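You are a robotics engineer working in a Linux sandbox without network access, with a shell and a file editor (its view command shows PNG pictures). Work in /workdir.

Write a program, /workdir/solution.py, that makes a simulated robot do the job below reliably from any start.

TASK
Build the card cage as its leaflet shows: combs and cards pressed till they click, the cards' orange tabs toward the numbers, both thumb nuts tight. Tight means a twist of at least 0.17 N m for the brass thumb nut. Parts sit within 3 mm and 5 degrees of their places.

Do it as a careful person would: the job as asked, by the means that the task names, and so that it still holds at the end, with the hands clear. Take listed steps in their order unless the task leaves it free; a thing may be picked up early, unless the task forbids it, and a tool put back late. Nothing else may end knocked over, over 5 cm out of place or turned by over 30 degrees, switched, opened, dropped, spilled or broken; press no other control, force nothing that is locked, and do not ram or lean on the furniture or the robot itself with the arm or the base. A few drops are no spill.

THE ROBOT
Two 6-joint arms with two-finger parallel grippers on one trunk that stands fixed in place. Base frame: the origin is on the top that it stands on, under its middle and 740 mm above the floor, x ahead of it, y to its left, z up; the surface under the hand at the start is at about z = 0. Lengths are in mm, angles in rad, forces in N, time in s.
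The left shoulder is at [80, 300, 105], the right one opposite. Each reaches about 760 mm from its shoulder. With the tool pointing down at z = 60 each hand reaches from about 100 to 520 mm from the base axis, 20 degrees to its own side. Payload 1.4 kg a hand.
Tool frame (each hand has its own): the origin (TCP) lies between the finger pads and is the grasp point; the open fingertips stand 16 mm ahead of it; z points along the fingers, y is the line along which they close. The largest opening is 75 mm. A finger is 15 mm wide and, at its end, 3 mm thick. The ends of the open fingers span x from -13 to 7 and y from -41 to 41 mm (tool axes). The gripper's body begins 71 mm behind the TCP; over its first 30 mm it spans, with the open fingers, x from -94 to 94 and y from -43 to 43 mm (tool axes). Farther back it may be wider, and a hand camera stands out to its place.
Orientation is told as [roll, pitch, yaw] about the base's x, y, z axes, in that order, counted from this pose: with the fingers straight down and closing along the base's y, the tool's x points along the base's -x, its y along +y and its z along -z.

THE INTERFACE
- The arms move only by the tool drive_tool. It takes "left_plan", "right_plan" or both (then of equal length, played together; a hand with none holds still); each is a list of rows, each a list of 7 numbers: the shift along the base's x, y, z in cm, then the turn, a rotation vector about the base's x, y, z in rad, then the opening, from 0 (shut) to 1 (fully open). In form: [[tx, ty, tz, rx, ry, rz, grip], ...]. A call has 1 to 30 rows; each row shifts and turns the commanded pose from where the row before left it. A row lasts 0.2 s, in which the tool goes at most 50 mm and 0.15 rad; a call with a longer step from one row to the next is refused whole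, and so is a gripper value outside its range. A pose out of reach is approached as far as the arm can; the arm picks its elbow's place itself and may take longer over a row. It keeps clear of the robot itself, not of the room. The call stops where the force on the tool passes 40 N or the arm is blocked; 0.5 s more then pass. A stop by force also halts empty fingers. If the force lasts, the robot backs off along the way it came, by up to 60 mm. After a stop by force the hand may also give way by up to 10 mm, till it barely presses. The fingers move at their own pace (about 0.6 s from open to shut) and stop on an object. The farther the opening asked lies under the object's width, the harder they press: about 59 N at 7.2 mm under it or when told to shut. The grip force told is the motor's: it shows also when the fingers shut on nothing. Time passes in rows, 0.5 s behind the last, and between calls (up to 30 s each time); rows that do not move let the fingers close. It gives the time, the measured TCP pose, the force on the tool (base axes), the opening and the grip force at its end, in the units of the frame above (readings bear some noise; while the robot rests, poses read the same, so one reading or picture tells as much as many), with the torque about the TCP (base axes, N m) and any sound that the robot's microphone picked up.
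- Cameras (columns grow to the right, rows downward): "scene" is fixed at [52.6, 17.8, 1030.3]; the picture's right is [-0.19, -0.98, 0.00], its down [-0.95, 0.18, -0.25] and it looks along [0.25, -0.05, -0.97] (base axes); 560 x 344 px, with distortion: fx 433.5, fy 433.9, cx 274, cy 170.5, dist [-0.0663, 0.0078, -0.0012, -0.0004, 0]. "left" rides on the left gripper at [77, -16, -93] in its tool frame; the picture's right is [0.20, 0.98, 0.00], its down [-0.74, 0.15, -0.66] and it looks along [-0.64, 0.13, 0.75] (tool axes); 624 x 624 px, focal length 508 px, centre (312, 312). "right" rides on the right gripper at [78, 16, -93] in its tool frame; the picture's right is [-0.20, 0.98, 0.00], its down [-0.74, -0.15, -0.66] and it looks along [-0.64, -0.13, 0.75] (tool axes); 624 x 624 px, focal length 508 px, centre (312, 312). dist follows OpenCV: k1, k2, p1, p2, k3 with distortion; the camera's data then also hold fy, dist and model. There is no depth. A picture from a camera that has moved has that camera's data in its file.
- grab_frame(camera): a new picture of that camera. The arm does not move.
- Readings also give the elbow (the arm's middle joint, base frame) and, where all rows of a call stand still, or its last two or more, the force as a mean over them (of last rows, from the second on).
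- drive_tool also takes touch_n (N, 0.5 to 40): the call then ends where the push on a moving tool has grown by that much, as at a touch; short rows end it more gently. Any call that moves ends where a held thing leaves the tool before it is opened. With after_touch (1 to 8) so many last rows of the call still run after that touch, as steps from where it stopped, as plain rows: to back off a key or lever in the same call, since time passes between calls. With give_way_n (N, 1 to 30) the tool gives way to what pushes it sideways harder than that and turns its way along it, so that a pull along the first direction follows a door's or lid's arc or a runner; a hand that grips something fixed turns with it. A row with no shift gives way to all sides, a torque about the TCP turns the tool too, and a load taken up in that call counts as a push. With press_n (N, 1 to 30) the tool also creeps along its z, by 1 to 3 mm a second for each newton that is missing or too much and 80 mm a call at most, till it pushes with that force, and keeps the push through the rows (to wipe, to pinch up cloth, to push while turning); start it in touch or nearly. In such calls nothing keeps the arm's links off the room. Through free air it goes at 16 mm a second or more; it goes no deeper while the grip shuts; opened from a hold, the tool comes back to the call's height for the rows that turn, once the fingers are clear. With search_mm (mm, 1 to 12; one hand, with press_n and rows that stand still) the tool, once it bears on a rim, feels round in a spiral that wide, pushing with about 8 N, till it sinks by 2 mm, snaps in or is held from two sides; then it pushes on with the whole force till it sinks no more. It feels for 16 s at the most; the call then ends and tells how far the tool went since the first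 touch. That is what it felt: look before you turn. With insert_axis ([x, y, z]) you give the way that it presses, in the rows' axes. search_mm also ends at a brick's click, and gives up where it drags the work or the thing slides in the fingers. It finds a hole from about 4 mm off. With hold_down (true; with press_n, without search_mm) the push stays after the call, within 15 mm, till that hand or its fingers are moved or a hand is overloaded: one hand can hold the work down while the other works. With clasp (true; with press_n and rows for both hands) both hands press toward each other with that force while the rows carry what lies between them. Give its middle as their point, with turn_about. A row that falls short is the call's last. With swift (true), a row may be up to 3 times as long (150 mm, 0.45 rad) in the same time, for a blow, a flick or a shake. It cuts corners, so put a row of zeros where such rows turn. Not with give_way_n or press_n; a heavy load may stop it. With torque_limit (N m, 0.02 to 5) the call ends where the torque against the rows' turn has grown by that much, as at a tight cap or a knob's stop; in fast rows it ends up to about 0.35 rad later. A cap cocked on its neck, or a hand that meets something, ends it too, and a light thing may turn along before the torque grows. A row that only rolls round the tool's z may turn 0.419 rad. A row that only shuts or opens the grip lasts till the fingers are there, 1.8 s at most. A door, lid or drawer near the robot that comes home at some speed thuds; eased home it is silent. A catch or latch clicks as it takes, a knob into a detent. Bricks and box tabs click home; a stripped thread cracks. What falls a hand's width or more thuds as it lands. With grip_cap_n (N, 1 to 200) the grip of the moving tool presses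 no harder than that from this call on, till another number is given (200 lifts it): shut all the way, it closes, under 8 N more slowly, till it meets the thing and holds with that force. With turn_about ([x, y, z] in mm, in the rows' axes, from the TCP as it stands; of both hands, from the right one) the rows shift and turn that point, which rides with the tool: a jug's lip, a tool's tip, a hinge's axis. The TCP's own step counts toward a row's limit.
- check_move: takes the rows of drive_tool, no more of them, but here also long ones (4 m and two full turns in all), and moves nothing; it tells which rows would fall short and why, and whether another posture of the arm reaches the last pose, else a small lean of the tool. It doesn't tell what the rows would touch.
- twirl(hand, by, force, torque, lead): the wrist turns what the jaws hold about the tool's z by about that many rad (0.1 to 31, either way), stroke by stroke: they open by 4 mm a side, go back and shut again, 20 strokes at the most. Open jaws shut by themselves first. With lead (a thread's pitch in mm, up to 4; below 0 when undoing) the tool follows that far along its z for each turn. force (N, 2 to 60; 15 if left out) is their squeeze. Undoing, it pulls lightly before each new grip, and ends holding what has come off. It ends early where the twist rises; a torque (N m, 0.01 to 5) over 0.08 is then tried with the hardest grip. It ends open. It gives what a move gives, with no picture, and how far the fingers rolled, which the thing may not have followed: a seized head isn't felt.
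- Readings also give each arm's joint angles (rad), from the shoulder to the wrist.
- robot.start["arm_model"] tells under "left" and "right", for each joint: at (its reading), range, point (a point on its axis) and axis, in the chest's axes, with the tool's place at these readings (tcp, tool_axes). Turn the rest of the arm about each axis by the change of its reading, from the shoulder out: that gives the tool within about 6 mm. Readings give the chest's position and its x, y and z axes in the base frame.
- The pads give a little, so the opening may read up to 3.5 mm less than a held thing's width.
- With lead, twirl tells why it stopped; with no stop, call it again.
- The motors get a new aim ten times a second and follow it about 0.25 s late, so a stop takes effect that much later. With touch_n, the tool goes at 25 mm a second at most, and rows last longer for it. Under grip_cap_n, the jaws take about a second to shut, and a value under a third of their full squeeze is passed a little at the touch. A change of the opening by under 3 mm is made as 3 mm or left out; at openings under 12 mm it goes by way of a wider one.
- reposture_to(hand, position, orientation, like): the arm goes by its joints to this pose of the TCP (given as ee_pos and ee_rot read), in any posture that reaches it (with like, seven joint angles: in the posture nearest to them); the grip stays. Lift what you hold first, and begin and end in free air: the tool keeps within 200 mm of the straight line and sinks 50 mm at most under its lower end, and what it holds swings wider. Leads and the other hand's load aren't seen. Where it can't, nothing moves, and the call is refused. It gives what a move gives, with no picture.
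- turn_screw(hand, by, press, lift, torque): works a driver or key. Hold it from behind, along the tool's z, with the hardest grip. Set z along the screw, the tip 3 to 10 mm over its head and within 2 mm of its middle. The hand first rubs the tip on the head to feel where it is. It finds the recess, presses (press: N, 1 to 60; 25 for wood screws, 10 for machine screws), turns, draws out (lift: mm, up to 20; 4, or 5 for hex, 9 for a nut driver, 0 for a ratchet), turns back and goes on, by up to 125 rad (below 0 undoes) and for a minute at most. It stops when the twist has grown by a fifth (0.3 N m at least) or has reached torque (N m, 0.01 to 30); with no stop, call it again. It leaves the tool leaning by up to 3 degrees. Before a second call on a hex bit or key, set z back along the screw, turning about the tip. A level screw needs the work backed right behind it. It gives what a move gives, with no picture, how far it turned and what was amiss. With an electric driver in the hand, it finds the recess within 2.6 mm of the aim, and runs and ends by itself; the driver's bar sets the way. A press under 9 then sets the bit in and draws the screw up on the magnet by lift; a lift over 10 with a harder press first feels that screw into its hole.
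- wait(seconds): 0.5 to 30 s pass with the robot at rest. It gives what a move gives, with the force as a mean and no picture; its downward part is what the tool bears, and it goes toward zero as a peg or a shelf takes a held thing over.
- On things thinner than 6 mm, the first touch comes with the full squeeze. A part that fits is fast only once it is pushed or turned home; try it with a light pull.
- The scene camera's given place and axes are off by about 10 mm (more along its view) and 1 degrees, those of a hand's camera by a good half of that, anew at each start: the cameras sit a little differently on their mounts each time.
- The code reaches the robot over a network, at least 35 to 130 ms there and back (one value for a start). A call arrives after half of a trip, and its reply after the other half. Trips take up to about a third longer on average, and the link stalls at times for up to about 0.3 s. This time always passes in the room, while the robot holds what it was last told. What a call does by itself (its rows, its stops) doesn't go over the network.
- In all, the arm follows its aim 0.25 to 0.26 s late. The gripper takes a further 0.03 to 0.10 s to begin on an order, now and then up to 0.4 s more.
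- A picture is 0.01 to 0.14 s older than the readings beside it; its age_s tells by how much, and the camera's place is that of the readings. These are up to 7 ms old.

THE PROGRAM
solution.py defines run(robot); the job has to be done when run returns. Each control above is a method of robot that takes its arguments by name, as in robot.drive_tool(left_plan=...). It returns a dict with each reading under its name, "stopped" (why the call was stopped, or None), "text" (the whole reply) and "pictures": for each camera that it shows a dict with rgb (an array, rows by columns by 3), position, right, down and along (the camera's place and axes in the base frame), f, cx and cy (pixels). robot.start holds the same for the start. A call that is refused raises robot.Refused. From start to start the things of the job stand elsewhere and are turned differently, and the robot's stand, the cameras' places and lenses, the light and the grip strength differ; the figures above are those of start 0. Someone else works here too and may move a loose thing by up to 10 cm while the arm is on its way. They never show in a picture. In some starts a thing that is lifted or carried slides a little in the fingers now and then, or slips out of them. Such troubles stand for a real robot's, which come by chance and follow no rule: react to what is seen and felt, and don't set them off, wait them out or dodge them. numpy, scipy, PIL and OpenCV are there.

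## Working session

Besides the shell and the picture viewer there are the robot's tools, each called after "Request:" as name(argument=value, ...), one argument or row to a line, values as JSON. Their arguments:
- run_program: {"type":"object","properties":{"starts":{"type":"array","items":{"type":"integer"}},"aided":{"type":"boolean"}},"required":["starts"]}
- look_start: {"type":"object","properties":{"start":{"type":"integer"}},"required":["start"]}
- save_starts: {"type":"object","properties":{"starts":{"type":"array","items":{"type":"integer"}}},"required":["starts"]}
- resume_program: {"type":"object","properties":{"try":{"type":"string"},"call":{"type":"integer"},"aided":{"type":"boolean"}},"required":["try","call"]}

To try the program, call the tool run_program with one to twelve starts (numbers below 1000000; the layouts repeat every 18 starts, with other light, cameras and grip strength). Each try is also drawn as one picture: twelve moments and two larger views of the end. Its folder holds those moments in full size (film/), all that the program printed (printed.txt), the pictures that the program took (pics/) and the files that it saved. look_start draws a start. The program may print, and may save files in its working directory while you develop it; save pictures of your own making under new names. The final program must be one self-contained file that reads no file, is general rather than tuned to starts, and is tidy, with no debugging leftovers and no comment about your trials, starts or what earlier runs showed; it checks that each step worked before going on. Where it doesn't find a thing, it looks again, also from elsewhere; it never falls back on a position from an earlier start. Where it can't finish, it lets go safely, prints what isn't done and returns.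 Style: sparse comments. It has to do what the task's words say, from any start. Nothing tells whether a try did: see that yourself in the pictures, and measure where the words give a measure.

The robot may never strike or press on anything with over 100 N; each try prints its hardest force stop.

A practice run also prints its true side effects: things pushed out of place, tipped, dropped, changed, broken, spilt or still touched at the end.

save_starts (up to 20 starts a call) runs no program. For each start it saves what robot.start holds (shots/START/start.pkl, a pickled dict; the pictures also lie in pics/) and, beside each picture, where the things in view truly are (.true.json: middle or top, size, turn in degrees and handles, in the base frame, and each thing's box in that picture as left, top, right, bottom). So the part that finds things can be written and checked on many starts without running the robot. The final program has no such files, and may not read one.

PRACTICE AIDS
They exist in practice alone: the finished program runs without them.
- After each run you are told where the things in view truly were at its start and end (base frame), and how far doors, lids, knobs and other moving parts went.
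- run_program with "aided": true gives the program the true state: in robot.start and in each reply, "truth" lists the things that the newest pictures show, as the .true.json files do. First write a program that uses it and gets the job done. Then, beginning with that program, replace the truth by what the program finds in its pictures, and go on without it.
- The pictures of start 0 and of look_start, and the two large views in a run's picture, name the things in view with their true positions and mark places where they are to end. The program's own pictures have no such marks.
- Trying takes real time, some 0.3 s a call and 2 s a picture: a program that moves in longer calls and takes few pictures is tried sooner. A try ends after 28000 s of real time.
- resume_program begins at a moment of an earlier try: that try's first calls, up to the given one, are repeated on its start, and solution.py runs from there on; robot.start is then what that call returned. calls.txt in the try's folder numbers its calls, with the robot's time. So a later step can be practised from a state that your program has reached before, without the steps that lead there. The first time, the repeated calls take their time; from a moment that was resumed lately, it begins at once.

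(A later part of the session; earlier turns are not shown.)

```bash
cd /workdir; cat dev/kin.py dev/arm0.py dev/vis.py dev/col0.py
```

```text
import numpy as np
from scipy.spatial.transform import Rotation as Rot

def Rx(a):
    c, s = np.cos(a), np.sin(a)
    return np.array([[1, 0, 0], [0, c, -s], [0, s, c]])
def Ry(a):
    c, s = np.cos(a), np.sin(a)
    return np.array([[c, 0, s], [0, 1, 0], [-s, 0, c]])
def Rz(a):
    c, s = np.cos(a), np.sin(a)
    return np.array([[c, -s, 0], [s, c, 0], [0, 0, 1]])
DOWN = np.diag([-1., 1, -1])
X0 = np.array([[0, 0, 1.], [0, 1, 0], [-1, 0, 0]])
def rpy(r): return Rz(r[2]) @ Ry(r[1]) @ Rx(r[0]) @ DOWN
def T(R=np.eye(3), p=(0, 0, 0)):
    M = np.eye(4); M[:3, :3] = R; M[:3, 3] = p
    return M
def inv(M): return T(M[:3, :3].T, -M[:3, :3].T @ M[:3, 3])
SG = {'left': 1, 'right': -1}
def canon(side, q):
    s = SG[side]
    return np.array([-s * q[0], q[1], q[3] - np.pi / 2, q[4], s * (q[5] - np.pi / 2), -s * q[6]])
def fk(side, a):
    R = Rz(a[0]); p = np.array([60, 300 * SG[side], 105.]) + R @ [20, 0, 0]
    R = R @ Ry(a[1]); p = p + R @ [0, 0, 264.]
    R = R @ Ry(a[2]); p = p + R @ [245., 0, 60]
    R = R @ Ry(a[3]); p = p + R @ [74., 0, 0]
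    R = R @ Rz(a[4]) @ Rx(a[5]); p = p + R @ [166.3, 0, -44]
    return T(R @ X0, p)
LO = np.array([-2.5, -1.535, -1.535, -1.535, -1.535, -2.059]); HI = np.array([2.5, 2.059, 1.483, 1.535, 1.535, 2.059])
def ik(side, M):
    R = M[:3, :3] @ X0.T
    w = M[:3, 3] - R @ [166.3, 0, -44] - [60, 300 * SG[side], 105.]
    a1 = np.arctan2(w[1], w[0])
    Q = Rz(-a1) @ R
    a5 = np.arcsin(np.clip(Q[1, 0], -1, 1)); ph = np.arctan2(-Q[2, 0], Q[0, 0]); a6 = np.arctan2(-Q[1, 2], Q[1, 1])
    r = np.hypot(w[0], w[1]) - 20 - 74 * np.cos(ph); z = w[2] + 74 * np.sin(ph)
    L1, L2 = 264., np.hypot(245, 60); d = np.hypot(r, z)
    c = (L1**2 + d**2 - L2**2) / (2 * L1 * d); e = (L1**2 + L2**2 - d**2) / (2 * L1 * L2)
    a2 = np.arctan2(r, z) - np.arccos(np.clip(c, -1, 1))
    a3 = np.pi / 2 - np.arccos(np.clip(e, -1, 1)) + np.arctan2(60, 245)
    a = np.array([a1, a2, a3, ph - a2 - a3, a5, a6])
    return a, min((a - LO).min(), (HI - a).min(), (L1 + L2 - d) / 100)
import pickle
LOG=[]
class Arm:
    def __init__(s, robot, side):
        s.r=robot; s.side=side; s.take(robot.start); s.cmd=s.M.copy(); s.g=1.
    def take(s,o):
        s.o=o; s.M=T(rpy(o[s.side+'_ee_rot']),o[s.side+'_ee_pos']); s.a=canon(s.side,o[s.side+'_joint angles'])
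    def play(s,poses,tail=1,**kw):
        rows=[]; c=s.cmd
        for M in poses:
            rows.append([*((M[:3,3]-c[:3,3])/10),*Rot.from_matrix(M[:3,:3]@c[:3,:3].T).as_rotvec(),s.g]); c=M
        rows+=[[0]*6+[s.g]]*tail
        for k in range(0,len(rows),30):
            o=s.r.drive_tool(**{s.side+'_plan':[[float(v) for v in r] for r in rows[k:k+30]]},**kw); s.take(o)
            if o['stopped'] or 'out of reach' in o['text']:
                print('STOP',o['stopped'],[l for l in o['text'].split('\n') if 'reach' in l]); s.cmd=s.M.copy(); return o
        s.cmd=c
        return o
    def go(s,M,g=None,**kw):
        if g is not None: s.g=g
        a0,_=ik(s.side,s.cmd); a1,m=ik(s.side,M)
        if m<0.01: print('unreachable',M[:3,3],m); return None
        n=1
        while True:
            P=[fk(s.side,a0+(a1-a0)*k/n) for k in range(n+1)]
            if all(np.linalg.norm(A[:3,3]-B[:3,3])<35 and Rot.from_matrix(A[:3,:3]@B[:3,:3].T).magnitude()<0.12 for A,B in zip(P,P[1:])): break
            n+=1
        return s.play(P[1:],**kw)
    def line(s,M,step=10,g=None,**kw):
        if g is not None: s.g=g
        d=M[:3,3]-s.cmd[:3,3]; w=Rot.from_matrix(M[:3,:3]@s.cmd[:3,:3].T).as_rotvec()
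        n=int(max(1,np.ceil(np.linalg.norm(d)/step),np.ceil(np.linalg.norm(w)/0.1)))
        return s.play([T(Rot.from_rotvec(w*k/n).as_matrix()@s.cmd[:3,:3],s.cmd[:3,3]+d*k/n) for k in range(1,n+1)],**kw)
    def snap(s,cam=None,tag=''):
        o=s.r.grab_frame(camera=cam or s.side)
        LOG.append(dict(side=s.side,cam=cam or s.side,cmd=s.cmd.copy(),M=s.M.copy(),a=s.a.copy(),o={k:v for k,v in s.o.items() if k not in('pictures','arm_model')},pic=o['pictures'][cam or s.side],truth=o.get('truth'),tag=tag))
        return o
def P(p,r): return T(rpy(r),p)
import cv2
from scipy.spatial import ConvexHull

def rotv(w): return Rot.from_rotvec(w).as_matrix()
def logR(R): return Rot.from_matrix(R).as_rotvec()
def at(M, X): return np.asarray(X, float) @ M[:3, :3].T + M[:3, 3]
def unit(v): return v / np.linalg.norm(v, axis=-1, keepdims=True)
def skew(v): return np.array([[0, -v[2], v[1]], [v[2], 0, -v[0]], [-v[1], v[0], 0]])

def box(x, y, z): return np.array([[a, b, c] for a in x for b in y for c in z], float)
def rod(x, y, r, z, n=20):
    t = (np.arange(n) + .5) * 2 * np.pi / n
    return np.array([[x + r * np.cos(a), y + r * np.sin(a), c] for a in t for c in z])

class Shape:
    """Convex solids, each (corners, colour), with points sampled along their edges."""
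    def __init__(s, solids, marks=(), step=3.):
        s.planes, s.colours, rows = [], [], []
        s.corners = np.vstack([V for V, _ in solids])
        s.solids = solids
        for V, colour in solids:
            h = ConvexHull(V)
            s.planes.append(np.unique(h.equations.round(5), axis=0)); s.colours.append(colour)
            if colour is None: continue
            for i, near in enumerate(h.neighbors):
                for k, j in enumerate(near):
                    n1, n2 = h.equations[i, :3], h.equations[j, :3]
                    if j > i and n1 @ n2 < .9995:
                        a, b = V[np.delete(h.simplices[i], k)]
                        n = max(1, int(np.linalg.norm(b - a) / step))
                        rows += [[*(a + (b - a) * (m + .5) / n), *unit(b - a), *n1, *n2, CLASS[colour], -1] for m in range(n)]
        rows = np.array(rows + list(marks)).reshape(-1, 14)
        s.P, s.tan, s.n1, s.n2 = (rows[:, k:k + 3] for k in (0, 3, 6, 9))
        s.inside, s.outside = rows[:, 12].astype(int), rows[:, 13].astype(int)
        s.balls = [(V.mean(0), np.linalg.norm(V - V.mean(0), axis=1).max()) for V, _ in solids]

    def cast(s, o, D):
        best, which = np.full(len(D), np.inf), np.full(len(D), -1)
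        for E, colour, (c, r) in zip(s.planes, s.colours, s.balls):
            near = np.nonzero((c - o) @ (c - o) - (D @ (c - o))**2 < r * r)[0]
            if not len(near): continue
            den = D[near] @ E[:, :3].T
            t = -(E[:, :3] @ o + E[:, 3]) / np.where(np.abs(den) < 1e-9, 1e-9, den)
            t0, t1 = np.where(den < 0, t, 0).max(1), np.where(den >= 0, t, np.inf).min(1)
            hit = (t0 < t1) & (t0 < best[near])
            best[near[hit]], which[near[hit]] = t0[hit], CLASS[colour]
        return best, which

class View:
    def __init__(s, pic, C, white=(1, 1, 1)):
        s.C, s.pic = C, pic
        s.f = np.array([pic['f'], pic.get('fy', pic['f'])]); s.c = np.array([pic['cx'], pic['cy']]) - .5
        s.dist = np.array(pic.get('dist', [0] * 5), float)
        s.rgb = cv2.GaussianBlur(pic['rgb'].astype(np.float32), (0, 0), .7) / np.float32(white)
        s.h, s.w = s.rgb.shape[:2]
    def project(s, X):
        c = (X - s.C[:3, 3]) @ s.C[:3, :3]
        n = c[..., :2] / np.maximum(c[..., 2:], 1)
        if s.dist.any():
            k1, k2, p1, p2, k3 = s.dist
            x, y = n[..., 0], n[..., 1]; r = np.minimum(x * x + y * y, 2); g = 1 + r * (k1 + r * (k2 + r * k3))
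            n = np.stack([x * g + 2 * p1 * x * y + p2 * (r + 2 * x * x), y * g + p1 * (r + 2 * y * y) + 2 * p2 * x * y], -1)
        return n * s.f + s.c
    def rays(s, U):
        n = (np.asarray(U, float) - s.c) / s.f
        if s.dist.any(): n = cv2.undistortPoints(n.reshape(-1, 1, 2), np.eye(3), s.dist).reshape(n.shape)
        return unit(np.concatenate([n, np.ones_like(n[..., :1])], -1)) @ s.C[:3, :3].T
    def ground(s, U, z=0.):
        D = s.rays(U)
        return s.C[:3, 3] + D * ((z - s.C[2, 3]) / np.minimum(D[..., 2:], -1e-3))
    def sample(s, U):
        U = U.astype(np.float32)
        return cv2.remap(s.rgb, U[..., 0], U[..., 1], cv2.INTER_LINEAR, borderMode=cv2.BORDER_REPLICATE)
    def within(s, U, m=3): return (U[..., 0] > m) & (U[..., 1] > m) & (U[..., 0] < s.w - 1 - m) & (U[..., 1] < s.h - 1 - m)

def cast(things, o, D):
    best, which = np.full(len(D), np.inf), np.full(len(D), -1)
    for shape, M in things:
        t, k = shape.cast(at(inv(M), o), D @ M[:3, :3])
        hit = t < best
        best[hit], which[hit] = t[hit], k[hit]
    return best, which

def outline(view, shape, M, others):
    """The sample points of a shape's outline that a view should show, their normals, and the colours on both sides."""
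    o = view.C[:3, 3]; eye = at(inv(M), o) - shape.P
    d1, d2 = (eye * shape.n1).sum(1), (eye * shape.n2).sum(1)
    mark = shape.outside >= 0
    i = np.nonzero(np.where(mark, d1 > .2 * np.linalg.norm(eye, axis=1), d1 * d2 < 0))[0]
    X = at(M, shape.P[i]); U = view.project(X)
    ok = view.within(U, 4) & ((X - o) @ view.C[:3, 2] > 20)
    i, X, U = i[ok], X[ok], U[ok]
    if not len(i): return i, U, i, i
    t = unit(view.project(X + .3 * shape.tan[i] @ M[:3, :3].T) - U + 1e-9)
    N = np.stack([-t[:, 1], t[:, 0]], 1)
    out = np.where(mark[i, None], shape.n2[i], shape.n1[i] + shape.n2[i]) @ M[:3, :3].T
    N *= np.where(((view.project(X + .1 * out) - U) * N).sum(1) < 0, -1, 1)[:, None]
    things = [(shape, M)] + list(others); n = len(i)
    dist = np.linalg.norm(X - o, axis=1)
    far, colour = cast(things, o, view.rays(np.vstack([U, U - 1.5 * N, U + 1.5 * N, U + 3 * N])))
    far, colour = far.reshape(4, n), colour.reshape(4, n)
    outside = np.where(mark[i], shape.outside[i], colour[2])
    ok = (far[0] > dist - .7) & (far[2:] > dist - 4).all(0) & (colour != CLASS[None]).all(0)
    ok &= mark[i] | ((colour[1] == shape.inside[i]) & (outside != shape.inside[i]))
    return i[ok], N[ok], shape.inside[i][ok], outside[ok]

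def edges(view, U, N, inside, outside, reach):
    """For each point, how much each offset along its normal looks like the expected edge."""
    t = np.arange(-reach - 3, reach + 4)
    side = np.stack([N[:, 1], -N[:, 0]], 1)[:, None]
    line = U[:, None] + t[None, :, None] * N[:, None]
    P = sum(view.sample(line + k * side) for k in (-1.2, 0, 1.2)) / 3
    g = np.einsum('ntc,nc->nt', P[:, :-2] - P[:, 2:], CONTRAST[inside, outside])
    g = np.where(outside[:, None] < 0, np.linalg.norm(P[:, :-2] - P[:, 2:], axis=2) * .6, g)
    a, b, c = g[:, 1:-3], g[:, 2:-2], g[:, 3:-1]
    A, B = (P[:, :-6] + P[:, 1:-5]) / 2, (P[:, 6:] + P[:, 5:-1]) / 2
    q = np.zeros_like(b)
    for k, m in set(zip(inside, outside)):
        r = (inside == k) & (outside == m)
        q[r] = edge_like(k, m, A[r], B[r])
    q *= (b >= a) & (b > c) & (b > 0) & view.within(line[:, 3:-3], 2)
    q *= b * b / (b * b + 25)
    return t[3:-3] + np.clip(.5 * (a - c) / np.minimum(a - 2 * b + c, -1e-6), -.5, .5), q

def nudge(M, d): return T(rotv(d[3:]) @ M[:3, :3], M[:3, 3] + d[:3])
def gap(A, B): return np.r_[A[:3, 3] - B[:3, 3], logR(A[:3, :3] @ B[:3, :3].T)]
def spread(mm, rad): return np.diag(np.r_[np.ones(3) * mm, np.ones(3) * rad]**2)

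def fit(shape, M0, cov, views, reach=(12, 6, 3), start=None, trace=None):
    """Pose of a shape from its edges in (view, other things) pairs, with M0 and cov as the prior."""
    M = M0 if start is None else start; W0 = np.linalg.inv(cov); H = W0; share = 0.; count = 0
    for R in reach:
        data = []
        for view, others in views:
            i, N, inside, outside = outline(view, shape, M, others)
            if len(i) < 3: continue
            U = view.project(at(M, shape.P[i]))
            data.append((view, shape.P[i], N, U, *edges(view, U, N, inside, outside, R)))
        if not data: break
        for sigma in (R * .7, R * .5, R * .35, max(R * .25, .7), max(R * .17, .6)):
            H, g, good, count = W0.copy(), -W0 @ gap(M, M0), 0., 0
            for view, P, N, U, t, q in data:
                X = at(M, P); V = view.project(X)
                r = t - ((V - U) * N).sum(1)[:, None]
                w = q * np.exp(-.5 * (r / sigma)**2)
                r = (w * r).sum(1) / (w.sum(1) + 1e-9); w = w.sum(1) / (w.sum(1) + .15)
                G = np.stack([((view.project(X + .1 * e) - V) * N).sum(1) * 10 for e in np.eye(3)], 1)
                J = np.hstack([G, np.cross(X - M[:3, 3], G)])
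                k = 1 / (1.5**2 + (sigma * .5)**2)
                H += k * (J.T * w) @ J; g += k * (J.T * w) @ r
                good += (w > .5).sum(); count += len(w)
                if trace is not None and R == reach[-1]: trace[id(view)] = (V, N, r, w, P)
            M = nudge(M, np.linalg.solve(H, g)); share = good / count
    return M, np.linalg.inv(H), share, count

def shift(shape, M, view, others, radius, step=2):
    """The picture shift, within a radius, that best lays a shape's outline on edges."""
    i, N, inside, outside = outline(view, shape, M, others)
    if len(i) < 6: return np.zeros(2), 0.
    t, q = edges(view, view.project(at(M, shape.P[i])), N, inside, outside, int(radius * 1.42) + 2)
    q = cv2.dilate(q, np.ones((1, step + 1)))
    q = cv2.GaussianBlur(q, (0, 1), step)
    g = np.arange(-radius, radius + 1, step); S = np.stack(np.meshgrid(g, g), -1).reshape(-1, 2)
    score = q[np.arange(len(i))[None], np.rint(S @ N.T).astype(int) + q.shape[1] // 2].mean(1)
    k = np.argmax(score * (1 - .15 * (S**2).sum(1) / radius**2))
    return S[k].astype(float), score[k]
CLASS={None:0,'board':1,'black':2,'plate':3,'brass':4,'steel':5,'cream':6}
NOM=np.array([[1,1,1],[40,105,70],[40,40,40],[140,140,140],[150,115,40],[140,140,140],[200,195,170]],float)
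d=NOM[:,None]-NOM[None]; d=d-.85*d.mean(2,keepdims=True); CONTRAST=d/(np.linalg.norm(d,axis=2,keepdims=True)+1e-9)
def ramp(x,a,b): return np.clip((x-a)/(b-a),0,1)
def like(k,c):
    s=c.sum(-1)+20; r,g,b=c[...,0],c[...,1],c[...,2]
    green=(g-(r+b)/2)/s*3
    if k==1: return ramp(green,.1,.25)
    if k==2: return ramp(green,.25,.1)*ramp(s,330,230)
    if k==3: return ramp(green,.2,.1)*ramp(s,150,230)
    if k==4: return ramp((r-b)/s*3,.25,.5)
    return np.ones_like(s)
def edge_like(k,m,A,B): return like(k,A)*like(m,B)*(k!=3)
```

```bash
cd /workdir; cat dev/refine.py dev/show.py dev/zoom.py dev/t5.py dev/t6.py dev/mod0.py dev/e2.py
```

```text
from scipy.optimize import least_squares
def bind(shape):
    "for each sample: (solid, va, vb, fraction)"
    out=[]
    for P,t in zip(shape.P,shape.tan):
        found=None
        for k,(V,_) in enumerate(shape.solids):
            d=V-P; al=d@t; on=np.nonzero(np.linalg.norm(d-al[:,None]*t,axis=1)<1e-4)[0]
            lo=[j for j in on if al[j]<0]; hi=[j for j in on if al[j]>0]
            if lo and hi: found=(k,lo[0],hi[0],-al[lo[0]]/(al[hi[0]]-al[lo[0]])); break
        out.append(found)
    return out
def refine(make,g,free,items,rounds=3,reach=(6,3),cov=None):
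    "make(g)->solids; items: list of [M,[(view,others)..]]"
    g=np.array(g,float)
    for it in range(rounds):
        sh=Shape(make(g)); bd=bind(sh); key={tuple(p):k for k,p in enumerate(sh.P)}
        def pts(g):
            S=make(g); return np.array([S[k][0][a]*(1-f)+S[k][0][b]*f for k,a,b,f in bd])
        dP=[(pts(g+np.eye(len(g))[j]*.01)-sh.P)/.01 for j in free]
        H=np.eye(len(free))*1e-2; b=np.zeros(len(free)); allr=[]
        for item in items:
            tr={}; M,_,share,n=fit(sh,item[0],spread(15,.08) if cov is None else cov,item[1],reach=reach,trace=tr); item[0]=M
            Js=[];rs=[]
            for view,_ in item[1]:
                if id(view) not in tr: continue
                V,N,r,w,P=tr[id(view)]; idx=[key[tuple(p)] for p in P]; X=at(M,P)
                G=np.stack([((view.project(X+.1*e)-view.project(X))*N).sum(1)*10 for e in np.eye(3)],1)
                J=np.hstack([G,np.cross(X-M[:3,3],G),np.stack([(d[idx]@M[:3,:3].T*G).sum(1) for d in dP],1)])
                Js.append(J*np.sqrt(w)[:,None]); rs.append(r*np.sqrt(w)); allr+=list(r[w>.5])
            if not Js: continue
            J=np.vstack(Js); r=np.concatenate(rs); A=J.T@J; c=J.T@r
            K=np.linalg.inv(A[:6,:6]+np.linalg.inv(spread(15,.08) if cov is None else cov))
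            H+=A[6:,6:]-A[6:,:6]@K@A[:6,6:]; b+=c[6:]-A[6:,:6]@K@c[:6]
        g[free]+=np.linalg.solve(H,b); print(it,g,len(allr),np.std(allr).round(3))
    print('sd',np.sqrt(np.diag(np.linalg.inv(H)))*.5)
    return g
def draw(view,tr,flip=True):
    im=view.pic['rgb'][:,:,::-1].copy(); im=cv2.resize(im,None,fx=2,fy=2)
    if id(view) in tr:
        V,N,r,w,P=tr[id(view)]
        for v,k in zip(V,w): cv2.circle(im,tuple(np.rint(v*2+.5).astype(int)),2,(0,255,255) if k>.5 else (255,0,255),-1)
    return np.ascontiguousarray(im[::-1,::-1]) if flip else im
def camT(p): return T(Rot.from_matrix(np.array([p['right'],p['down'],p['along']]).T).as_matrix(),p['position'])
import sys, pickle, numpy as np, cv2
def tile(ims,cols,size,out='/workdir/tmp/a.png',labels=None):
    R=[]
    for k,im in enumerate(ims):
        h,w=im.shape[:2]; f=size/max(h,w)
        im=cv2.resize(im,(round(w*f),round(h*f)),interpolation=cv2.INTER_AREA if f<1 else cv2.INTER_CUBIC)
        im=cv2.copyMakeBorder(im,0,size-im.shape[0],0,size-im.shape[1],0)
        if labels: cv2.putText(im,str(labels[k]),(4,20),0,0.6,(0,255,255),2)
        R.append(im)
    while len(R)%cols: R.append(np.zeros_like(R[0]))
    cv2.imwrite(out,np.vstack([np.hstack(R[k:k+cols]) for k in range(0,len(R),cols)]))
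if __name__=='__main__':
    L=pickle.load(open(f'/workdir/runs/{sys.argv[1]}/log.pkl','rb'))
    idx=[int(x) for x in sys.argv[4:]] or range(len(L))
    tile([np.ascontiguousarray(L[i]['pic']['rgb'][::-1,::-1,::-1] if L[i]['cam']!='scene' else L[i]['pic']['rgb'][:,:,::-1]) for i in idx],int(sys.argv[2]),int(sys.argv[3]),labels=[f"{i} {L[i].get('tag','')}" for i in idx])
import sys, pickle, numpy as np, cv2
def zoom(im,x0,y0,x1,y1,f,grid=20,gain=1.):
    c=im[y0:y1,x0:x1]
    c=np.clip(255*(c/255.)**(1/gain),0,255).astype(np.uint8)
    c=cv2.resize(c,None,fx=f,fy=f,interpolation=cv2.INTER_CUBIC)
    for x in range((x0//grid+1)*grid,x1,grid):
        X=int((x-x0+.5)*f); cv2.line(c,(X,0),(X,8),(0,255,255),1); cv2.putText(c,str(x),(X-12,20),0,0.4,(0,255,255),1)
    for y in range((y0//grid+1)*grid,y1,grid):
        Y=int((y-y0+.5)*f); cv2.line(c,(0,Y),(8,Y),(0,255,255),1); cv2.putText(c,str(y),(10,Y+4),0,0.4,(0,255,255),1)
    return c
def up(e): return np.ascontiguousarray(e['pic']['rgb'][::-1,::-1,::-1])
import pickle,time,sys
exec(''.join(open(f).read() for f in ('kin.py','col0.py','vis.py','refine.py')))
np.set_printoptions(precision=2,suppress=True,linewidth=200)
L=pickle.load(open('../runs/004_start5/log.pkl','rb')); CT=pickle.load(open('../tmp/ct5.pkl','rb'))
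B=T(p=[418,-110,14])
def frames(side,a):
    F=[];R=Rz(a[0]); p=np.array([60,300*SG[side],105.]); F.append((p,np.array([0,0,1.])))
    p=p+R@[20,0,0]; F.append((p,R[:,1])); R=R@Ry(a[1]); p=p+R@[0,0,264.]; F.append((p,R[:,1]))
    R=R@Ry(a[2]); p=p+R@[245.,0,60]; F.append((p,R[:,1])); R=R@Ry(a[3]); p=p+R@[74.,0,0]; F.append((p,R[:,2]))
    R=R@Rz(a[4]); F.append((p,R[:,0])); return F
def grav(side,a):
    F=frames(side,a); M=fk(side,a)
    ms=[((F[1][0]+F[2][0])/2,1.2,1),((F[2][0]+F[3][0])/2,.9,2),((F[3][0]+F[4][0])/2,.45,3),(F[4][0],.35,4),(at(M,[-35,0,-95]),.8,5)]
    return np.array([sum(np.cross(c-p,[0,0,-9.81e-3*m])@ax for c,m,k in ms if k>=j) for j,(p,ax) in enumerate(F)])
I=[i for i in CT if L[i]['tag'][0]=='h']
for i in I:
    d=gap(CT[i][0],camT(L[i]['pic'])); print(L[i]['tag'],d[:3],np.degrees(d[3:]))
for side in ('right','left'):
    I=[i for i in CT if L[i]['side']==side]
    Cs=[inv(L[i]['M'])@camT(L[i]['pic']) for i in I]; Cm=T(Rot.from_matrix([c[:3,:3] for c in Cs]).mean().as_matrix(),np.mean([c[:3,3] for c in Cs],0))
    A={i:ik(side,camT(L[i]['pic'])@inv(Cm))[0] for i in I}; G={i:grav(side,A[i]) for i in I}
    S={i:np.sign(A[i]-ik(side,L[i-1]['M'])[0]) for i in I}
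    for i in I:
        if L[i]['tag'][0]=='h':
            S[i]=S[i-1].copy(); j=int(L[i]['tag'][1]); S[i][j]=-int(L[i]['tag'][2:])
    print(side,'torque range',np.min(list(G.values()),0),np.max(list(G.values()),0))
    for name,use in (('off',[]),('+grav',['g']),('+back',['g','b']),('+gback',['g','b','s']),('+scale',['g','b','s','k'])):
        def res(x,show=False):
            r=[];E=[]
            for i in I:
                a=A[i]+x[:6]
                if 'g' in use: a=a+x[15:21]*G[i]
                if 'b' in use: a=a+x[21:27]*S[i]
                if 's' in use: a=a+x[27:33]*np.tanh(G[i]/.03)*[0,0,0,1,1,1]
                if 'k' in use: a=a+x[33:39]*A[i]
                C=T(p=x[12:15])@fk(side,a)@Cm@T(rotv(x[9:12]),x[6:9])
                d=gap(CT[i][0]@inv(C)@B,B); E.append(d)
                r+=list(np.linalg.cholesky(np.linalg.inv(CT[i][1]+spread(.3,.001))).T@d)
            if show: print(name,'rms',np.std(E,0)[:3],np.degrees(np.std(E,0)[3:]))
            return np.r_[r,x[:6]/.04,x[6:9]/5,x[9:12]/.01,x[12:15]/[3,3,3],x[15:]/.03]
        s=least_squares(res,np.zeros(39),loss='soft_l1'); res(s.x,True); print('  ',np.degrees(s.x[:6]),s.x[6:9],np.degrees(s.x[9:12]),s.x[12:15],'\n  ',*np.degrees(s.x[15:]).reshape(4,6))
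import pickle,time,sys
exec(''.join(open(f).read() for f in ('kin.py','col0.py','vis.py','refine.py')))
from show import tile
from scipy.sparse import lil_matrix
np.set_printoptions(precision=2,suppress=True,linewidth=200)
def mount(side):
    s=SG[side]; R=np.array([[.203*s,.979,0],[-.7385,.153*s,-.657],[-.643,.133*s,.754]]).T
    return T(Rot.from_matrix(R).as_matrix(),[77.5,-16.3*s,-93.3])
groups=[]
for i in range(18):
    s=pickle.load(open(f'../shots/{i}/start.pkl','rb'))
    for side in SG: groups.append((side,[(s['pictures'][side],75.)],inv(T(rpy(s[side+'_ee_rot']),s[side+'_ee_pos']))@camT(s['pictures'][side]),i))
L=pickle.load(open('../runs/004_start5/log.pkl','rb'))
for e in L[:12]:
    w=e['o'][e['side']+'_grip_width']
    if w>40: groups[10+(e['side']=='right')][1].append((e['pic'],w))
def verts(g):
    xf2,yi2,xf0,xn0,t0,xn1,t1,z1,xn2,t2,yi0,zf=g
    return np.array([[xf2,yi2,-35],[xf0,yi0,zf],[xn0,yi0,16],[xn0,t0,16],[xn1,t1,z1],[xn2,t2,-35]])
NS=[40,5,2,12,24]
def pts(g,w):
    V=verts(g); P=[];D=[]
    for k,n in enumerate(NS):
        f=((np.arange(n)+1)/(n+1))[:,None]; P.append(V[k]*(1-f)+V[k+1]*f); D.append(np.tile(unit(V[k+1]-V[k]),(n,1)))
    P=np.vstack(P)+[0,w/2,0]; D=np.vstack(D)
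    return np.vstack([P,P*[1,-1,1]]),np.vstack([D,-D*[1,-1,1]])
g=np.array([-38,3,-5,5,2.5,6,5,-1,9,17,0,16.]); X=np.zeros((len(groups),6))
def cam(k,x): return nudge(groups[k][2],x)
views=[[View(p,G[2]) for p,w in G[1]] for G in groups]
def measure(k,R):
    out=[]
    for v,(p,w) in zip(views[k],groups[k][1]):
        v.C=cam(k,X[k]); P,D=pts(g,w); U=v.project(P); t=unit(v.project(P+.3*D)-U); N=np.stack([-t[:,1],t[:,0]],1)
        c=v.project(np.array([[-8,w/2+5,-15],[-8,-w/2-5,-15]])); n=len(P)//2
        if ((U[n//3]-c[0])@N[n//3])<0: N=-N
        ts=np.arange(-R-3,R+4); Pr=v.sample(U[:,None]+ts[None,:,None]*N[:,None]).mean(2)
        gr=Pr[:,2:]-Pr[:,:-2]; a,b,c=gr[:,1:-3],gr[:,2:-2],gr[:,3:-1]
        q=(b>=a)&(b>c)&(b>6)&(Pr[:,:-6]<100); q=q*b/(b+15)*v.within(U,5)[:,None]
        out.append((U,N,ts[3:-3]+np.clip(.5*(a-c)/np.minimum(a-2*b+c,-1e-6),-.5,.5),q))
    return out
for k in range(len(groups)):
    U,N,t,q=measure(k,70)[0]; q=cv2.GaussianBlur(cv2.dilate(q,np.ones((1,5))),(0,1),3)
    S=np.stack(np.meshgrid(np.arange(-48,49,2),np.arange(-48,49,2)),-1).reshape(-1,2)
    s=S[q[np.arange(len(U))[None],np.rint(S@N.T).astype(int)+70].mean(1).argmax()]
    X[k,:3]=-groups[k][2][:3,:2]@s*125/508
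for R,sig in ((20,10),(16,7),(12,5),(8,3),(6,2),(4,1.2),(3,.8),(3,.7),(3,.7)):
    ng=len(g); H=np.zeros((ng+6*len(X),)*2); b=np.zeros(len(H)); allr=[]
    H[:ng,:ng]+=np.eye(ng)*.05; H[10,10]+=0
    for k in range(len(groups)):
        sl=slice(ng+6*k,ng+6*k+6); W=np.linalg.inv(spread(4,.007)); H[sl,sl]+=W; b[sl]-=W@X[k]
        for (U,N,t,q),v,(p,w) in zip(measure(k,R),views[k],groups[k][1]):
            ww=q*np.exp(-.5*(t/sig)**2); r=(ww*t).sum(1)/(ww.sum(1)+1e-9); ww=ww.sum(1)/(ww.sum(1)+.15)/(1+sig*sig/2); allr+=list(r[ww>.5*ww.max()])
            J=np.zeros((len(U),ng+6))
            for j in range(ng): J[:,j]=((v.project(pts(g+np.eye(ng)[j]*.01,w)[0])-U)*N).sum(1)/.01
            P=pts(g,w)[0]
            for j in range(6):
                v.C=cam(k,X[k]+np.eye(6)[j]*1e-4); J[:,ng+j]=((v.project(P)-U)*N).sum(1)/1e-4
            v.C=cam(k,X[k]); idx=np.r_[:ng,ng+6*k:ng+6*k+6]
            H[np.ix_(idx,idx)]+=(J.T*ww)@J; b[idx]+=(J.T*ww)@r
    d=np.linalg.solve(H,b); g+=d[:ng]; X+=d[ng:].reshape(-1,6); print(g,len(allr),np.std(allr).round(2))
print('sd',np.sqrt(np.diag(np.linalg.inv(H)))[:ng+6]); print(verts(g)); print(X.mean(0),X[:,:3].std(0),np.degrees(X[:,3:].std(0)),np.abs(X[:,:3]).max(0)); print(X[10],X[11],X[0],X[1])
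ims=[]
for k in (0,1,10,11,17,19):
    v=views[k][-1]; U=v.project(pts(g,groups[k][1][-1][1])[0]); ims.append(draw(v,{id(v):(U,0,0,np.ones(len(U)),0)})[100:900])
cv2.imwrite('../tmp/a.png',cv2.resize(np.vstack([np.hstack(ims[k:k+2]) for k in (0,2,4)]),None,fx=.6,fy=.6,interpolation=cv2.INTER_AREA))
def cage_shape(g):
    W,Lh,sl,sw,sh,ox,pitch,th=g
    S=[(box((-W,W),(-Lh,Lh),(-.8,0)),'board'),(box((-W+.1,W-.1),(-Lh+.1,Lh-.1),(-th,-.8)),'black'),(box((-62,62),(-138,138),(-10,-th)),'plate')]
    S+=[(box((ox-sl,ox+sl),(k*pitch-sw,k*pitch+sw),(0,sh)),'black') for k in range(-3,4)]
    return Shape(S)
def look(side,cam_to,target,dist,rng=None):
    pass
def run(robot):
    a=Arm(robot,'right'); b=Arm(robot,'left')
    rng=np.random.default_rng(1)
    for arm in (a,b):
        s=SG[arm.side]
        arm.go(P([300,260*s,140],[0,0,0]))
        for g in (1,.8,.6,.4,.2,0):
            arm.g=g; arm.play([],tail=4); arm.snap(tag=f'g{g}')
        arm.g=1
    a.go(P([300,-200,200],[0.6,-0.3,1.2])); a.go(P([300,-130,190],[0.75,-0.1,1.4]))
    for p,r,g in (([300,60,150],[0,-.15,0],1),([300,60,150],[0,-.15,0],0),([300,60,150],[0,-.15,-1.4],1),([300,60,150],[0,-.15,-1.4],.2),([300,100,120],[0,-.1,-2.],.5),([300,100,120],[0,-.1,.7],.5)):
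        b.go(P(p,r),g=g,tail=3); a.snap(tag='other'); LOG[-1]['other']=b.M.copy()
    b.go(P([300,260,140],[0,0,0]),g=1)
    a.go(P([300,-200,170],[0,-.15,0.3]))
    for arm,N in ((a,42),(b,26)):
        n=0
        while n<N:
            p=np.array([rng.uniform(230,420),rng.uniform(-300,0) if arm is a else rng.uniform(-100,120),rng.uniform(130,230)])
            r=[rng.uniform(-.6,.6),rng.uniform(-.7,.3),rng.uniform(-1.8,1.8)]
            M=P(p,r)
            if ik(arm.side,M)[1]<.08: continue
            C=M@T(np.eye(3),[78,-16*SG[arm.side],-93]); al=M[:3,:3]@np.array([-.64,.13*SG[arm.side],.75]); dn=M[:3,:3]@np.array([-.74,.15*SG[arm.side],-.66])
            v=np.array([418,-110,14])-C[:3,3]; d=np.linalg.norm(v)
            aim=al-.22*dn; aim/=np.linalg.norm(aim)
            if v@aim/d<.975 or d>330 or C[2,3]<150 or M[2,2]>-.72: continue
            n+=1; arm.go(M); arm.snap(tag='cal')
        M=P([340,-150,150],[0,-.15,.4]) if arm is a else P([340,0,150],[0,-.25,-.7])
        q=ik(arm.side,M)[0]; arm.go(M)
        if arm is a:
          for j in range(6):
            for sg in (1,-1):
                arm.go(fk(arm.side,q+np.eye(6)[j]*sg*.06)); arm.go(M); arm.snap(tag=f'h{j}{sg}')
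        arm.go(P([300,260*SG[arm.side],140],[0,0,0]))
    pickle.dump(LOG,open('log.pkl','wb'))
```

View /workdir/start0/pics/000_scene.png

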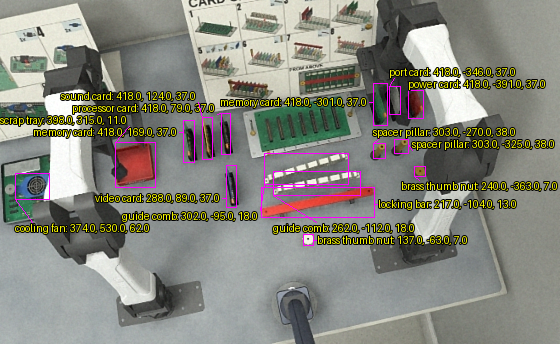

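```bash
cd /workdir; python3 -c "
import json,glob
for f in sorted(glob.glob('shots/0/pics/*true.json'))[:3]:
    print(f); d=json.load(open(f)); print(json.dumps(d)[:5000])
"; ls runs/003_start0 runs/003_start0/pics | head -60
```

```text
shots/0/pics/000_left.true.json
{"time_s": 0.0, "things": [{"name": "spacer pillar", "centre": [303.0, -270.0, 38.0], "size": [15.0, 15.0, 68.0], "yaw": -90.0, "tilt": 0, "foot_top_z": [4.0, 72.0]}, {"name": "spacer pillar", "centre": [303.0, -325.0, 38.0], "size": [15.0, 15.0, 68.0], "yaw": -90.0, "tilt": 0, "foot_top_z": [4.0, 72.0]}, {"name": "locking bar", "centre": [217.0, -104.0, 13.0], "size": [268.0, 20.0, 8.0], "yaw": -90.0, "tilt": 0, "foot_top_z": [9.0, 17.0]}, {"name": "guide comb", "centre": [302.0, -95.0, 18.0], "size": [212.0, 12.0, 35.0], "yaw": -85.0, "tilt": 0, "foot_top_z": [0.0, 35.0]}, {"name": "guide comb", "centre": [262.0, -112.0, 18.0], "size": [212.0, 12.0, 35.0], "yaw": -90.0, "tilt": 0, "foot_top_z": [0.0, 35.0]}, {"name": "power card", "centre": [418.0, -391.0, 37.0], "size": [6.0, 88.0, 63.0], "yaw": -90.0, "tilt": 1, "foot_top_z": [5.0, 68.0]}, {"name": "processor card", "centre": [418.0, 79.0, 37.0], "size": [6.0, 88.0, 63.0], "yaw": -90.0, "tilt": 1, "foot_top_z": [5.0, 68.0]}, {"name": "memory card", "centre": [418.0, 169.0, 37.0], "size": [6.0, 88.0, 63.0], "yaw": -90.0, "tilt": 1, "foot_top_z": [5.0, 68.0], "box": [0, 0, 40, 232]}, {"name": "memory card", "centre": [418.0, -301.0, 37.0], "size": [6.0, 88.0, 63.0], "yaw": -90.0, "tilt": 1, "foot_top_z": [5.0, 68.0]}, {"name": "video card", "centre": [288.0, 89.0, 37.0], "size": [6.0, 88.0, 63.0], "yaw": -90.0, "tilt": 1, "foot_top_z": [5.0, 68.0]}, {"name": "sound card", "centre": [418.0, 124.0, 37.0], "size": [6.0, 88.0, 63.0], "yaw": -90.0, "tilt":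 1, "foot_top_z": [5.0, 68.0]}, {"name": "port card", "centre": [418.0, -346.0, 37.0], "size": [6.0, 88.0, 63.0], "yaw": -90.0, "tilt": 1, "foot_top_z": [5.0, 68.0]}, {"name": "brass thumb nut", "centre": [240.0, -363.0, 7.0], "size": [25.0, 25.0, 13.0], "yaw": 34.0, "tilt": 0, "foot_top_z": [0.0, 13.0]}, {"name": "brass thumb nut", "centre": [137.0, -63.0, 7.0], "size": [25.0, 25.0, 13.0], "yaw": 86.0, "tilt": 0, "foot_top_z": [0.0, 13.0]}, {"name": "scrap tray", "centre": [398.0, 315.0, 11.0], "size": [90.0, 90.0, 22.0], "yaw": -90.0, "tilt": 0, "foot_top_z": [0.0, 22.0], "box": [252, 0, 517, 237]}, {"name": "cooling fan", "centre": [374.0, 530.0, 62.0], "size": [132.0, 50.0, 15.0], "yaw": -90.0, "tilt": 0, "foot_top_z": [55.0, 70.0]}]}
shots/0/pics/000_right.true.json
{"time_s": 0.0, "things": [{"name": "spacer pillar", "centre": [303.0, -270.0, 38.0], "size": [15.0, 15.0, 68.0], "yaw": -90.0, "tilt": 0, "foot_top_z": [4.0, 72.0]}, {"name": "spacer pillar", "centre": [303.0, -325.0, 38.0], "size": [15.0, 15.0, 68.0], "yaw": -90.0, "tilt": 0, "foot_top_z": [4.0, 72.0]}, {"name": "locking bar", "centre": [217.0, -104.0, 13.0], "size": [268.0, 20.0, 8.0], "yaw": -90.0, "tilt": 0, "foot_top_z": [9.0, 17.0]}, {"name": "guide comb", "centre": [302.0, -95.0, 18.0], "size": [212.0, 12.0, 35.0], "yaw": -85.0, "tilt": 0, "foot_top_z": [0.0, 35.0]}, {"name": "guide comb", "centre": [262.0, -112.0, 18.0], "size": [212.0, 12.0, 35.0], "yaw": -90.0, "tilt": 0, "foot_top_z": [0.0, 35.0]}, {"name": "power card", "centre": [418.0, -391.0, 37.0], "size": [6.0, 88.0, 63.0], "yaw": -90.0, "tilt": 1, "foot_top_z": [5.0, 68.0], "box": [0, 105, 153, 336]}, {"name": "processor card", "centre": [418.0, 79.0, 37.0], "size": [6.0, 88.0, 63.0], "yaw": -90.0, "tilt": 1, "foot_top_z": [5.0, 68.0]},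 {"name": "memory card", "centre": [418.0, 169.0, 37.0], "size": [6.0, 88.0, 63.0], "yaw": -90.0, "tilt": 1, "foot_top_z": [5.0, 68.0]}, {"name": "memory card", "centre": [418.0, -301.0, 37.0], "size": [6.0, 88.0, 63.0], "yaw": -90.0, "tilt": 1, "foot_top_z": [5.0, 68.0], "box": [263, 52, 329, 317]}, {"name": "video card", "centre": [288.0, 89.0, 37.0], "size": [6.0, 88.0, 63.0], "yaw": -90.0, "tilt": 1, "foot_top_z": [5.0, 68.0]}, {"name": "sound card", "centre": [418.0, 124.0, 37.0], "size": [6.0, 88.0, 63.0], "yaw": -90.0, "tilt": 1, "foot_top_z": [5.0, 68.0]}, {"name": "port card", "centre": [418.0, -346.0, 37.0], "size": [6.0, 88.0, 63.0], "yaw": -90.0, "tilt": 1, "foot_top_z": [5.0, 68.0], "box": [125, 79, 237, 335]}, {"name": "brass thumb nut", "centre": [240.0, -363.0, 7.0], "size": [25.0, 25.0, 13.0], "yaw": 34.0, "tilt": 0, "foot_top_z": [0.0, 13.0]}, {"name": "brass thumb nut", "centre": [137.0, -63.0, 7.0], "size": [25.0, 25.0, 13.0], "yaw": 86.0, "tilt": 0, "foot_top_z": [0.0, 13.0]}, {"name": "scrap tray", "centre": [398.0, 315.0, 11.0], "size": [90.0, 90.0, 22.0], "yaw": -90.0, "tilt": 0, "foot_top_z": [0.0, 22.0]}, {"name": "cooling fan", "centre": [374.0, 530.0, 62.0], "size": [132.0, 50.0, 15.0], "yaw": -90.0, "tilt": 0, "foot_top_z": [55.0, 70.0]}]}
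shots/0/pics/000_scene.true.json
{"time_s": 0.0, "things": [{"name": "spacer pillar", "centre": [303.0, -270.0, 38.0], "size": [15.0, 15.0, 68.0], "yaw": -90.0, "tilt": 0, "foot_top_z": [4.0, 72.0], "box": [373, 143, 385, 158]}, {"name": "spacer pillar", "centre": [303.0, -325.0, 38.0], "size": [15.0, 15.0, 68.0], "yaw": -90.0, "tilt": 0, "foot_top_z": [4.0, 72.0], "box": [394, 139, 408, 153]}, {"name": "locking bar", "centre": [217.0, -104.0, 13.0], "size": [268.0, 20.0, 8.0], "yaw": -90.0, "tilt": 0, "foot_top_z": [9.0, 17.0], "box": [261, 187, 374, 217]}, {"name": "guide comb", "centre": [302.0, -95.0, 18.0], "size": [212.0, 12.0, 35.0], "yaw": -85.0, "tilt": 0, "foot_top_z": [0.0, 35.0], "box": [264, 153, 348, 184]}, {"name": "guide comb", "centre": [262.0, -112.0, 18.0], "size": [212.0, 12.0, 35.0], "yaw": -90.0, "tilt": 0, "foot_top_z": [0.0, 35.0], "box": [273, 171, 360, 195]}, {"name": "power card", "centre": [418.0, -391.0, 37.0], "size": [6.0, 88.0, 63.0], "yaw": -90.0, "tilt": 1, "foot_top_z": [5.0, 68.0], "box": [408, 90, 423, 118]}, {"name": "processor card", "centre": [418.0, 79.0, 37.0], "size": [6.0, 88.0, 63.0], "yaw": -90.0, "tilt": 1, "foot_top_z": [5.0, 68.0], "box": [221, 113, 230, 154]}, {"name": "memory card", "centre": [418.0, 169.0, 37.0], "size": [6.0, 88.0, 63.0], "yaw": -90.0, "tilt": 1, "foot_top_z": [5.0, 68.0], "box": [183, 120, 194, 162]}, {"name": "memory card", "centre": [418.0, -301.0, 37.0], "size": [6.0, 88.0, 63.0], "yaw": -90.0, "tilt": 1, "foot_top_z": [5.0, 68.0], "box": [373, 83, 387, 125]}, {"name": "video card", "centre": [288.0, 89.0, 37.0], "size": [6.0, 88.0, 63.0], "yaw": -90.0, "tilt": 1, "foot_top_z": [5.0, 68.0], "box": [226, 165, 236, 207]}, {"name": "sound card", "centre": [418.0, 124.0, 37.0], "size": [6.0, 88.0, 63.0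], "yaw": -90.0, "tilt": 1, "foot_top_z": [5.0, 68.0], "box": [202, 117, 212, 159]}, {"name": "port card", "centre": [418.0, -346.0, 37.0], "size": [6.0, 88.0, 63.0], "yaw": -90.0, "tilt": 1, "foot_top_z": [5.0, 68.0], "box": [389, 86, 400, 114]}, {"name": "brass thumb nut", "centre": [240.0, -363.0, 7.0], "size": [25.0, 25.0, 13.0], "yaw": 34.0, "tilt": 0, "foot_top_z": [0.0, 13.0], "box": [414, 166, 425, 176]}, {"name": "brass thumb nut", "centre": [137.0, -63.0, 7.0], "size": [25.0, 25.0, 13.0], "yaw": 86.0, "tilt": 0, "foot_top_z": [0.0, 13.0], "box": [303, 234, 313, 245]}, {"name": "scrap tray", "centre": [398.0, 315.0, 11.0], "size": [90.0, 90.0, 22.0], "yaw": -90.0, "tilt": 0, "foot_top_z": [0.0, 22.0], "box": [115, 142, 155, 187]}, {"name": "cooling fan", "centre": [374.0, 530.0, 62.0], "size": [132.0, 50.0, 15.0], "yaw": -90.0, "tilt": 0, "foot_top_z": [55.0, 70.0], "box": [15, 173, 49, 199]}]}
runs/003_start0:
calls.txt
film
film.png
log.pkl
pics
printed.txt
solution.py

runs/003_start0/pics:
000_left.json
000_left.png
000_right.json
000_right.png
000_scene.json
000_scene.png
002_right.json
002_right.png
004_right.json
004_right.png
006_right.json
006_right.png
009_right.json
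009_right.png
011_right.json
011_right.png
013_right.json
013_right.png
015_right.json
015_right.png
018_right.json
018_right.png
020_right.json
020_right.png
022_right.json
022_right.png
025_right.json
025_right.png
027_right.json
027_right.png
029_right.json
029_right.png
032_right.json
032_right.png
034_right.json
034_right.png
036_right.json
036_right.png
038_right.json
038_right.png
041_right.json
041_right.png
043_right.json
043_right.png
045_right.json
045_right.png
048_right.json
048_right.png
050_right.json
050_right.png
```

```bash
cd /workdir; python3 dev/show.py 003_start0 7 270; python3 -c "
import pickle
L=pickle.load(open('runs/003_start0/log.pkl','rb'))
print(len(L)); print(L[0].keys()); print(L[0]['o'].keys())
for i,e in enumerate(L): print(i,e.get('cam'),e.get('tag'),e['M'][:3,3].round(0))
"
```

```text
37
dict_keys(['side', 'cam', 'cmd', 'M', 'a', 'o', 'pic', 'truth', 'tag'])
dict_keys(['stopped', 'text', 'time', 'left_ee_pos', 'left_ee_rot', 'left_contact_force', 'left_wrist_torque', 'left_grip_width', 'left_gripper_force', 'left_joint angles', 'left_elbow', 'right_ee_pos', 'right_ee_rot', 'right_contact_force', 'right_wrist_torque', 'right_grip_width', 'right_gripper_force', 'right_joint angles', 'right_elbow', "right joints allow a turn about the tool's z of", 'chest position', 'chest axes'])
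0 right  [ 340. -299.  141.]
1 right  [ 329. -198.  135.]
2 right  [ 359. -170.  126.]
3 right  [ 332. -110.  129.]
4 right  [ 378. -108.  129.]
5 right  [349. -58. 130.]
6 right  [398. -59. 129.]
7 right  [330. -19. 130.]
8 right  [ 300. -109.  199.]
9 right  [ 379. -162.  131.]
10 right  [ 400. -218.  131.]
11 right  [ 420. -159.  134.]
12 right  [ 359. -260.  127.]
13 right  [ 340. -180.   90.]
14 right  [ 340. -109.   90.]
15 right  [340. -48.  90.]
16 right  [ 262. -107.  138.]
17 right  [ 229. -160.   71.]
18 right  [239. -39.  70.]
19 right  [ 200. -178.  109.]
20 right  [ 252. -291.  130.]
21 right  [ 221. -329.   89.]
22 right  [ 190. -338.   60.]
23 right  [ 301. -300.  140.]
24 left  [349. 250. 129.]
25 left  [358. 141. 130.]
26 left  [401. 189. 125.]
27 left  [401.  80. 130.]
28 left  [349.  40. 129.]
29 left  [348. -30. 132.]
30 left  [302.   9. 128.]
31 left  [379. -58. 129.]
32 left  [281.  59. 169.]
33 left  [289. 170. 109.]
34 left  [280. 130.  90.]
35 left  [251.  90. 100.]
36 left  [293. 250. 150.]
```

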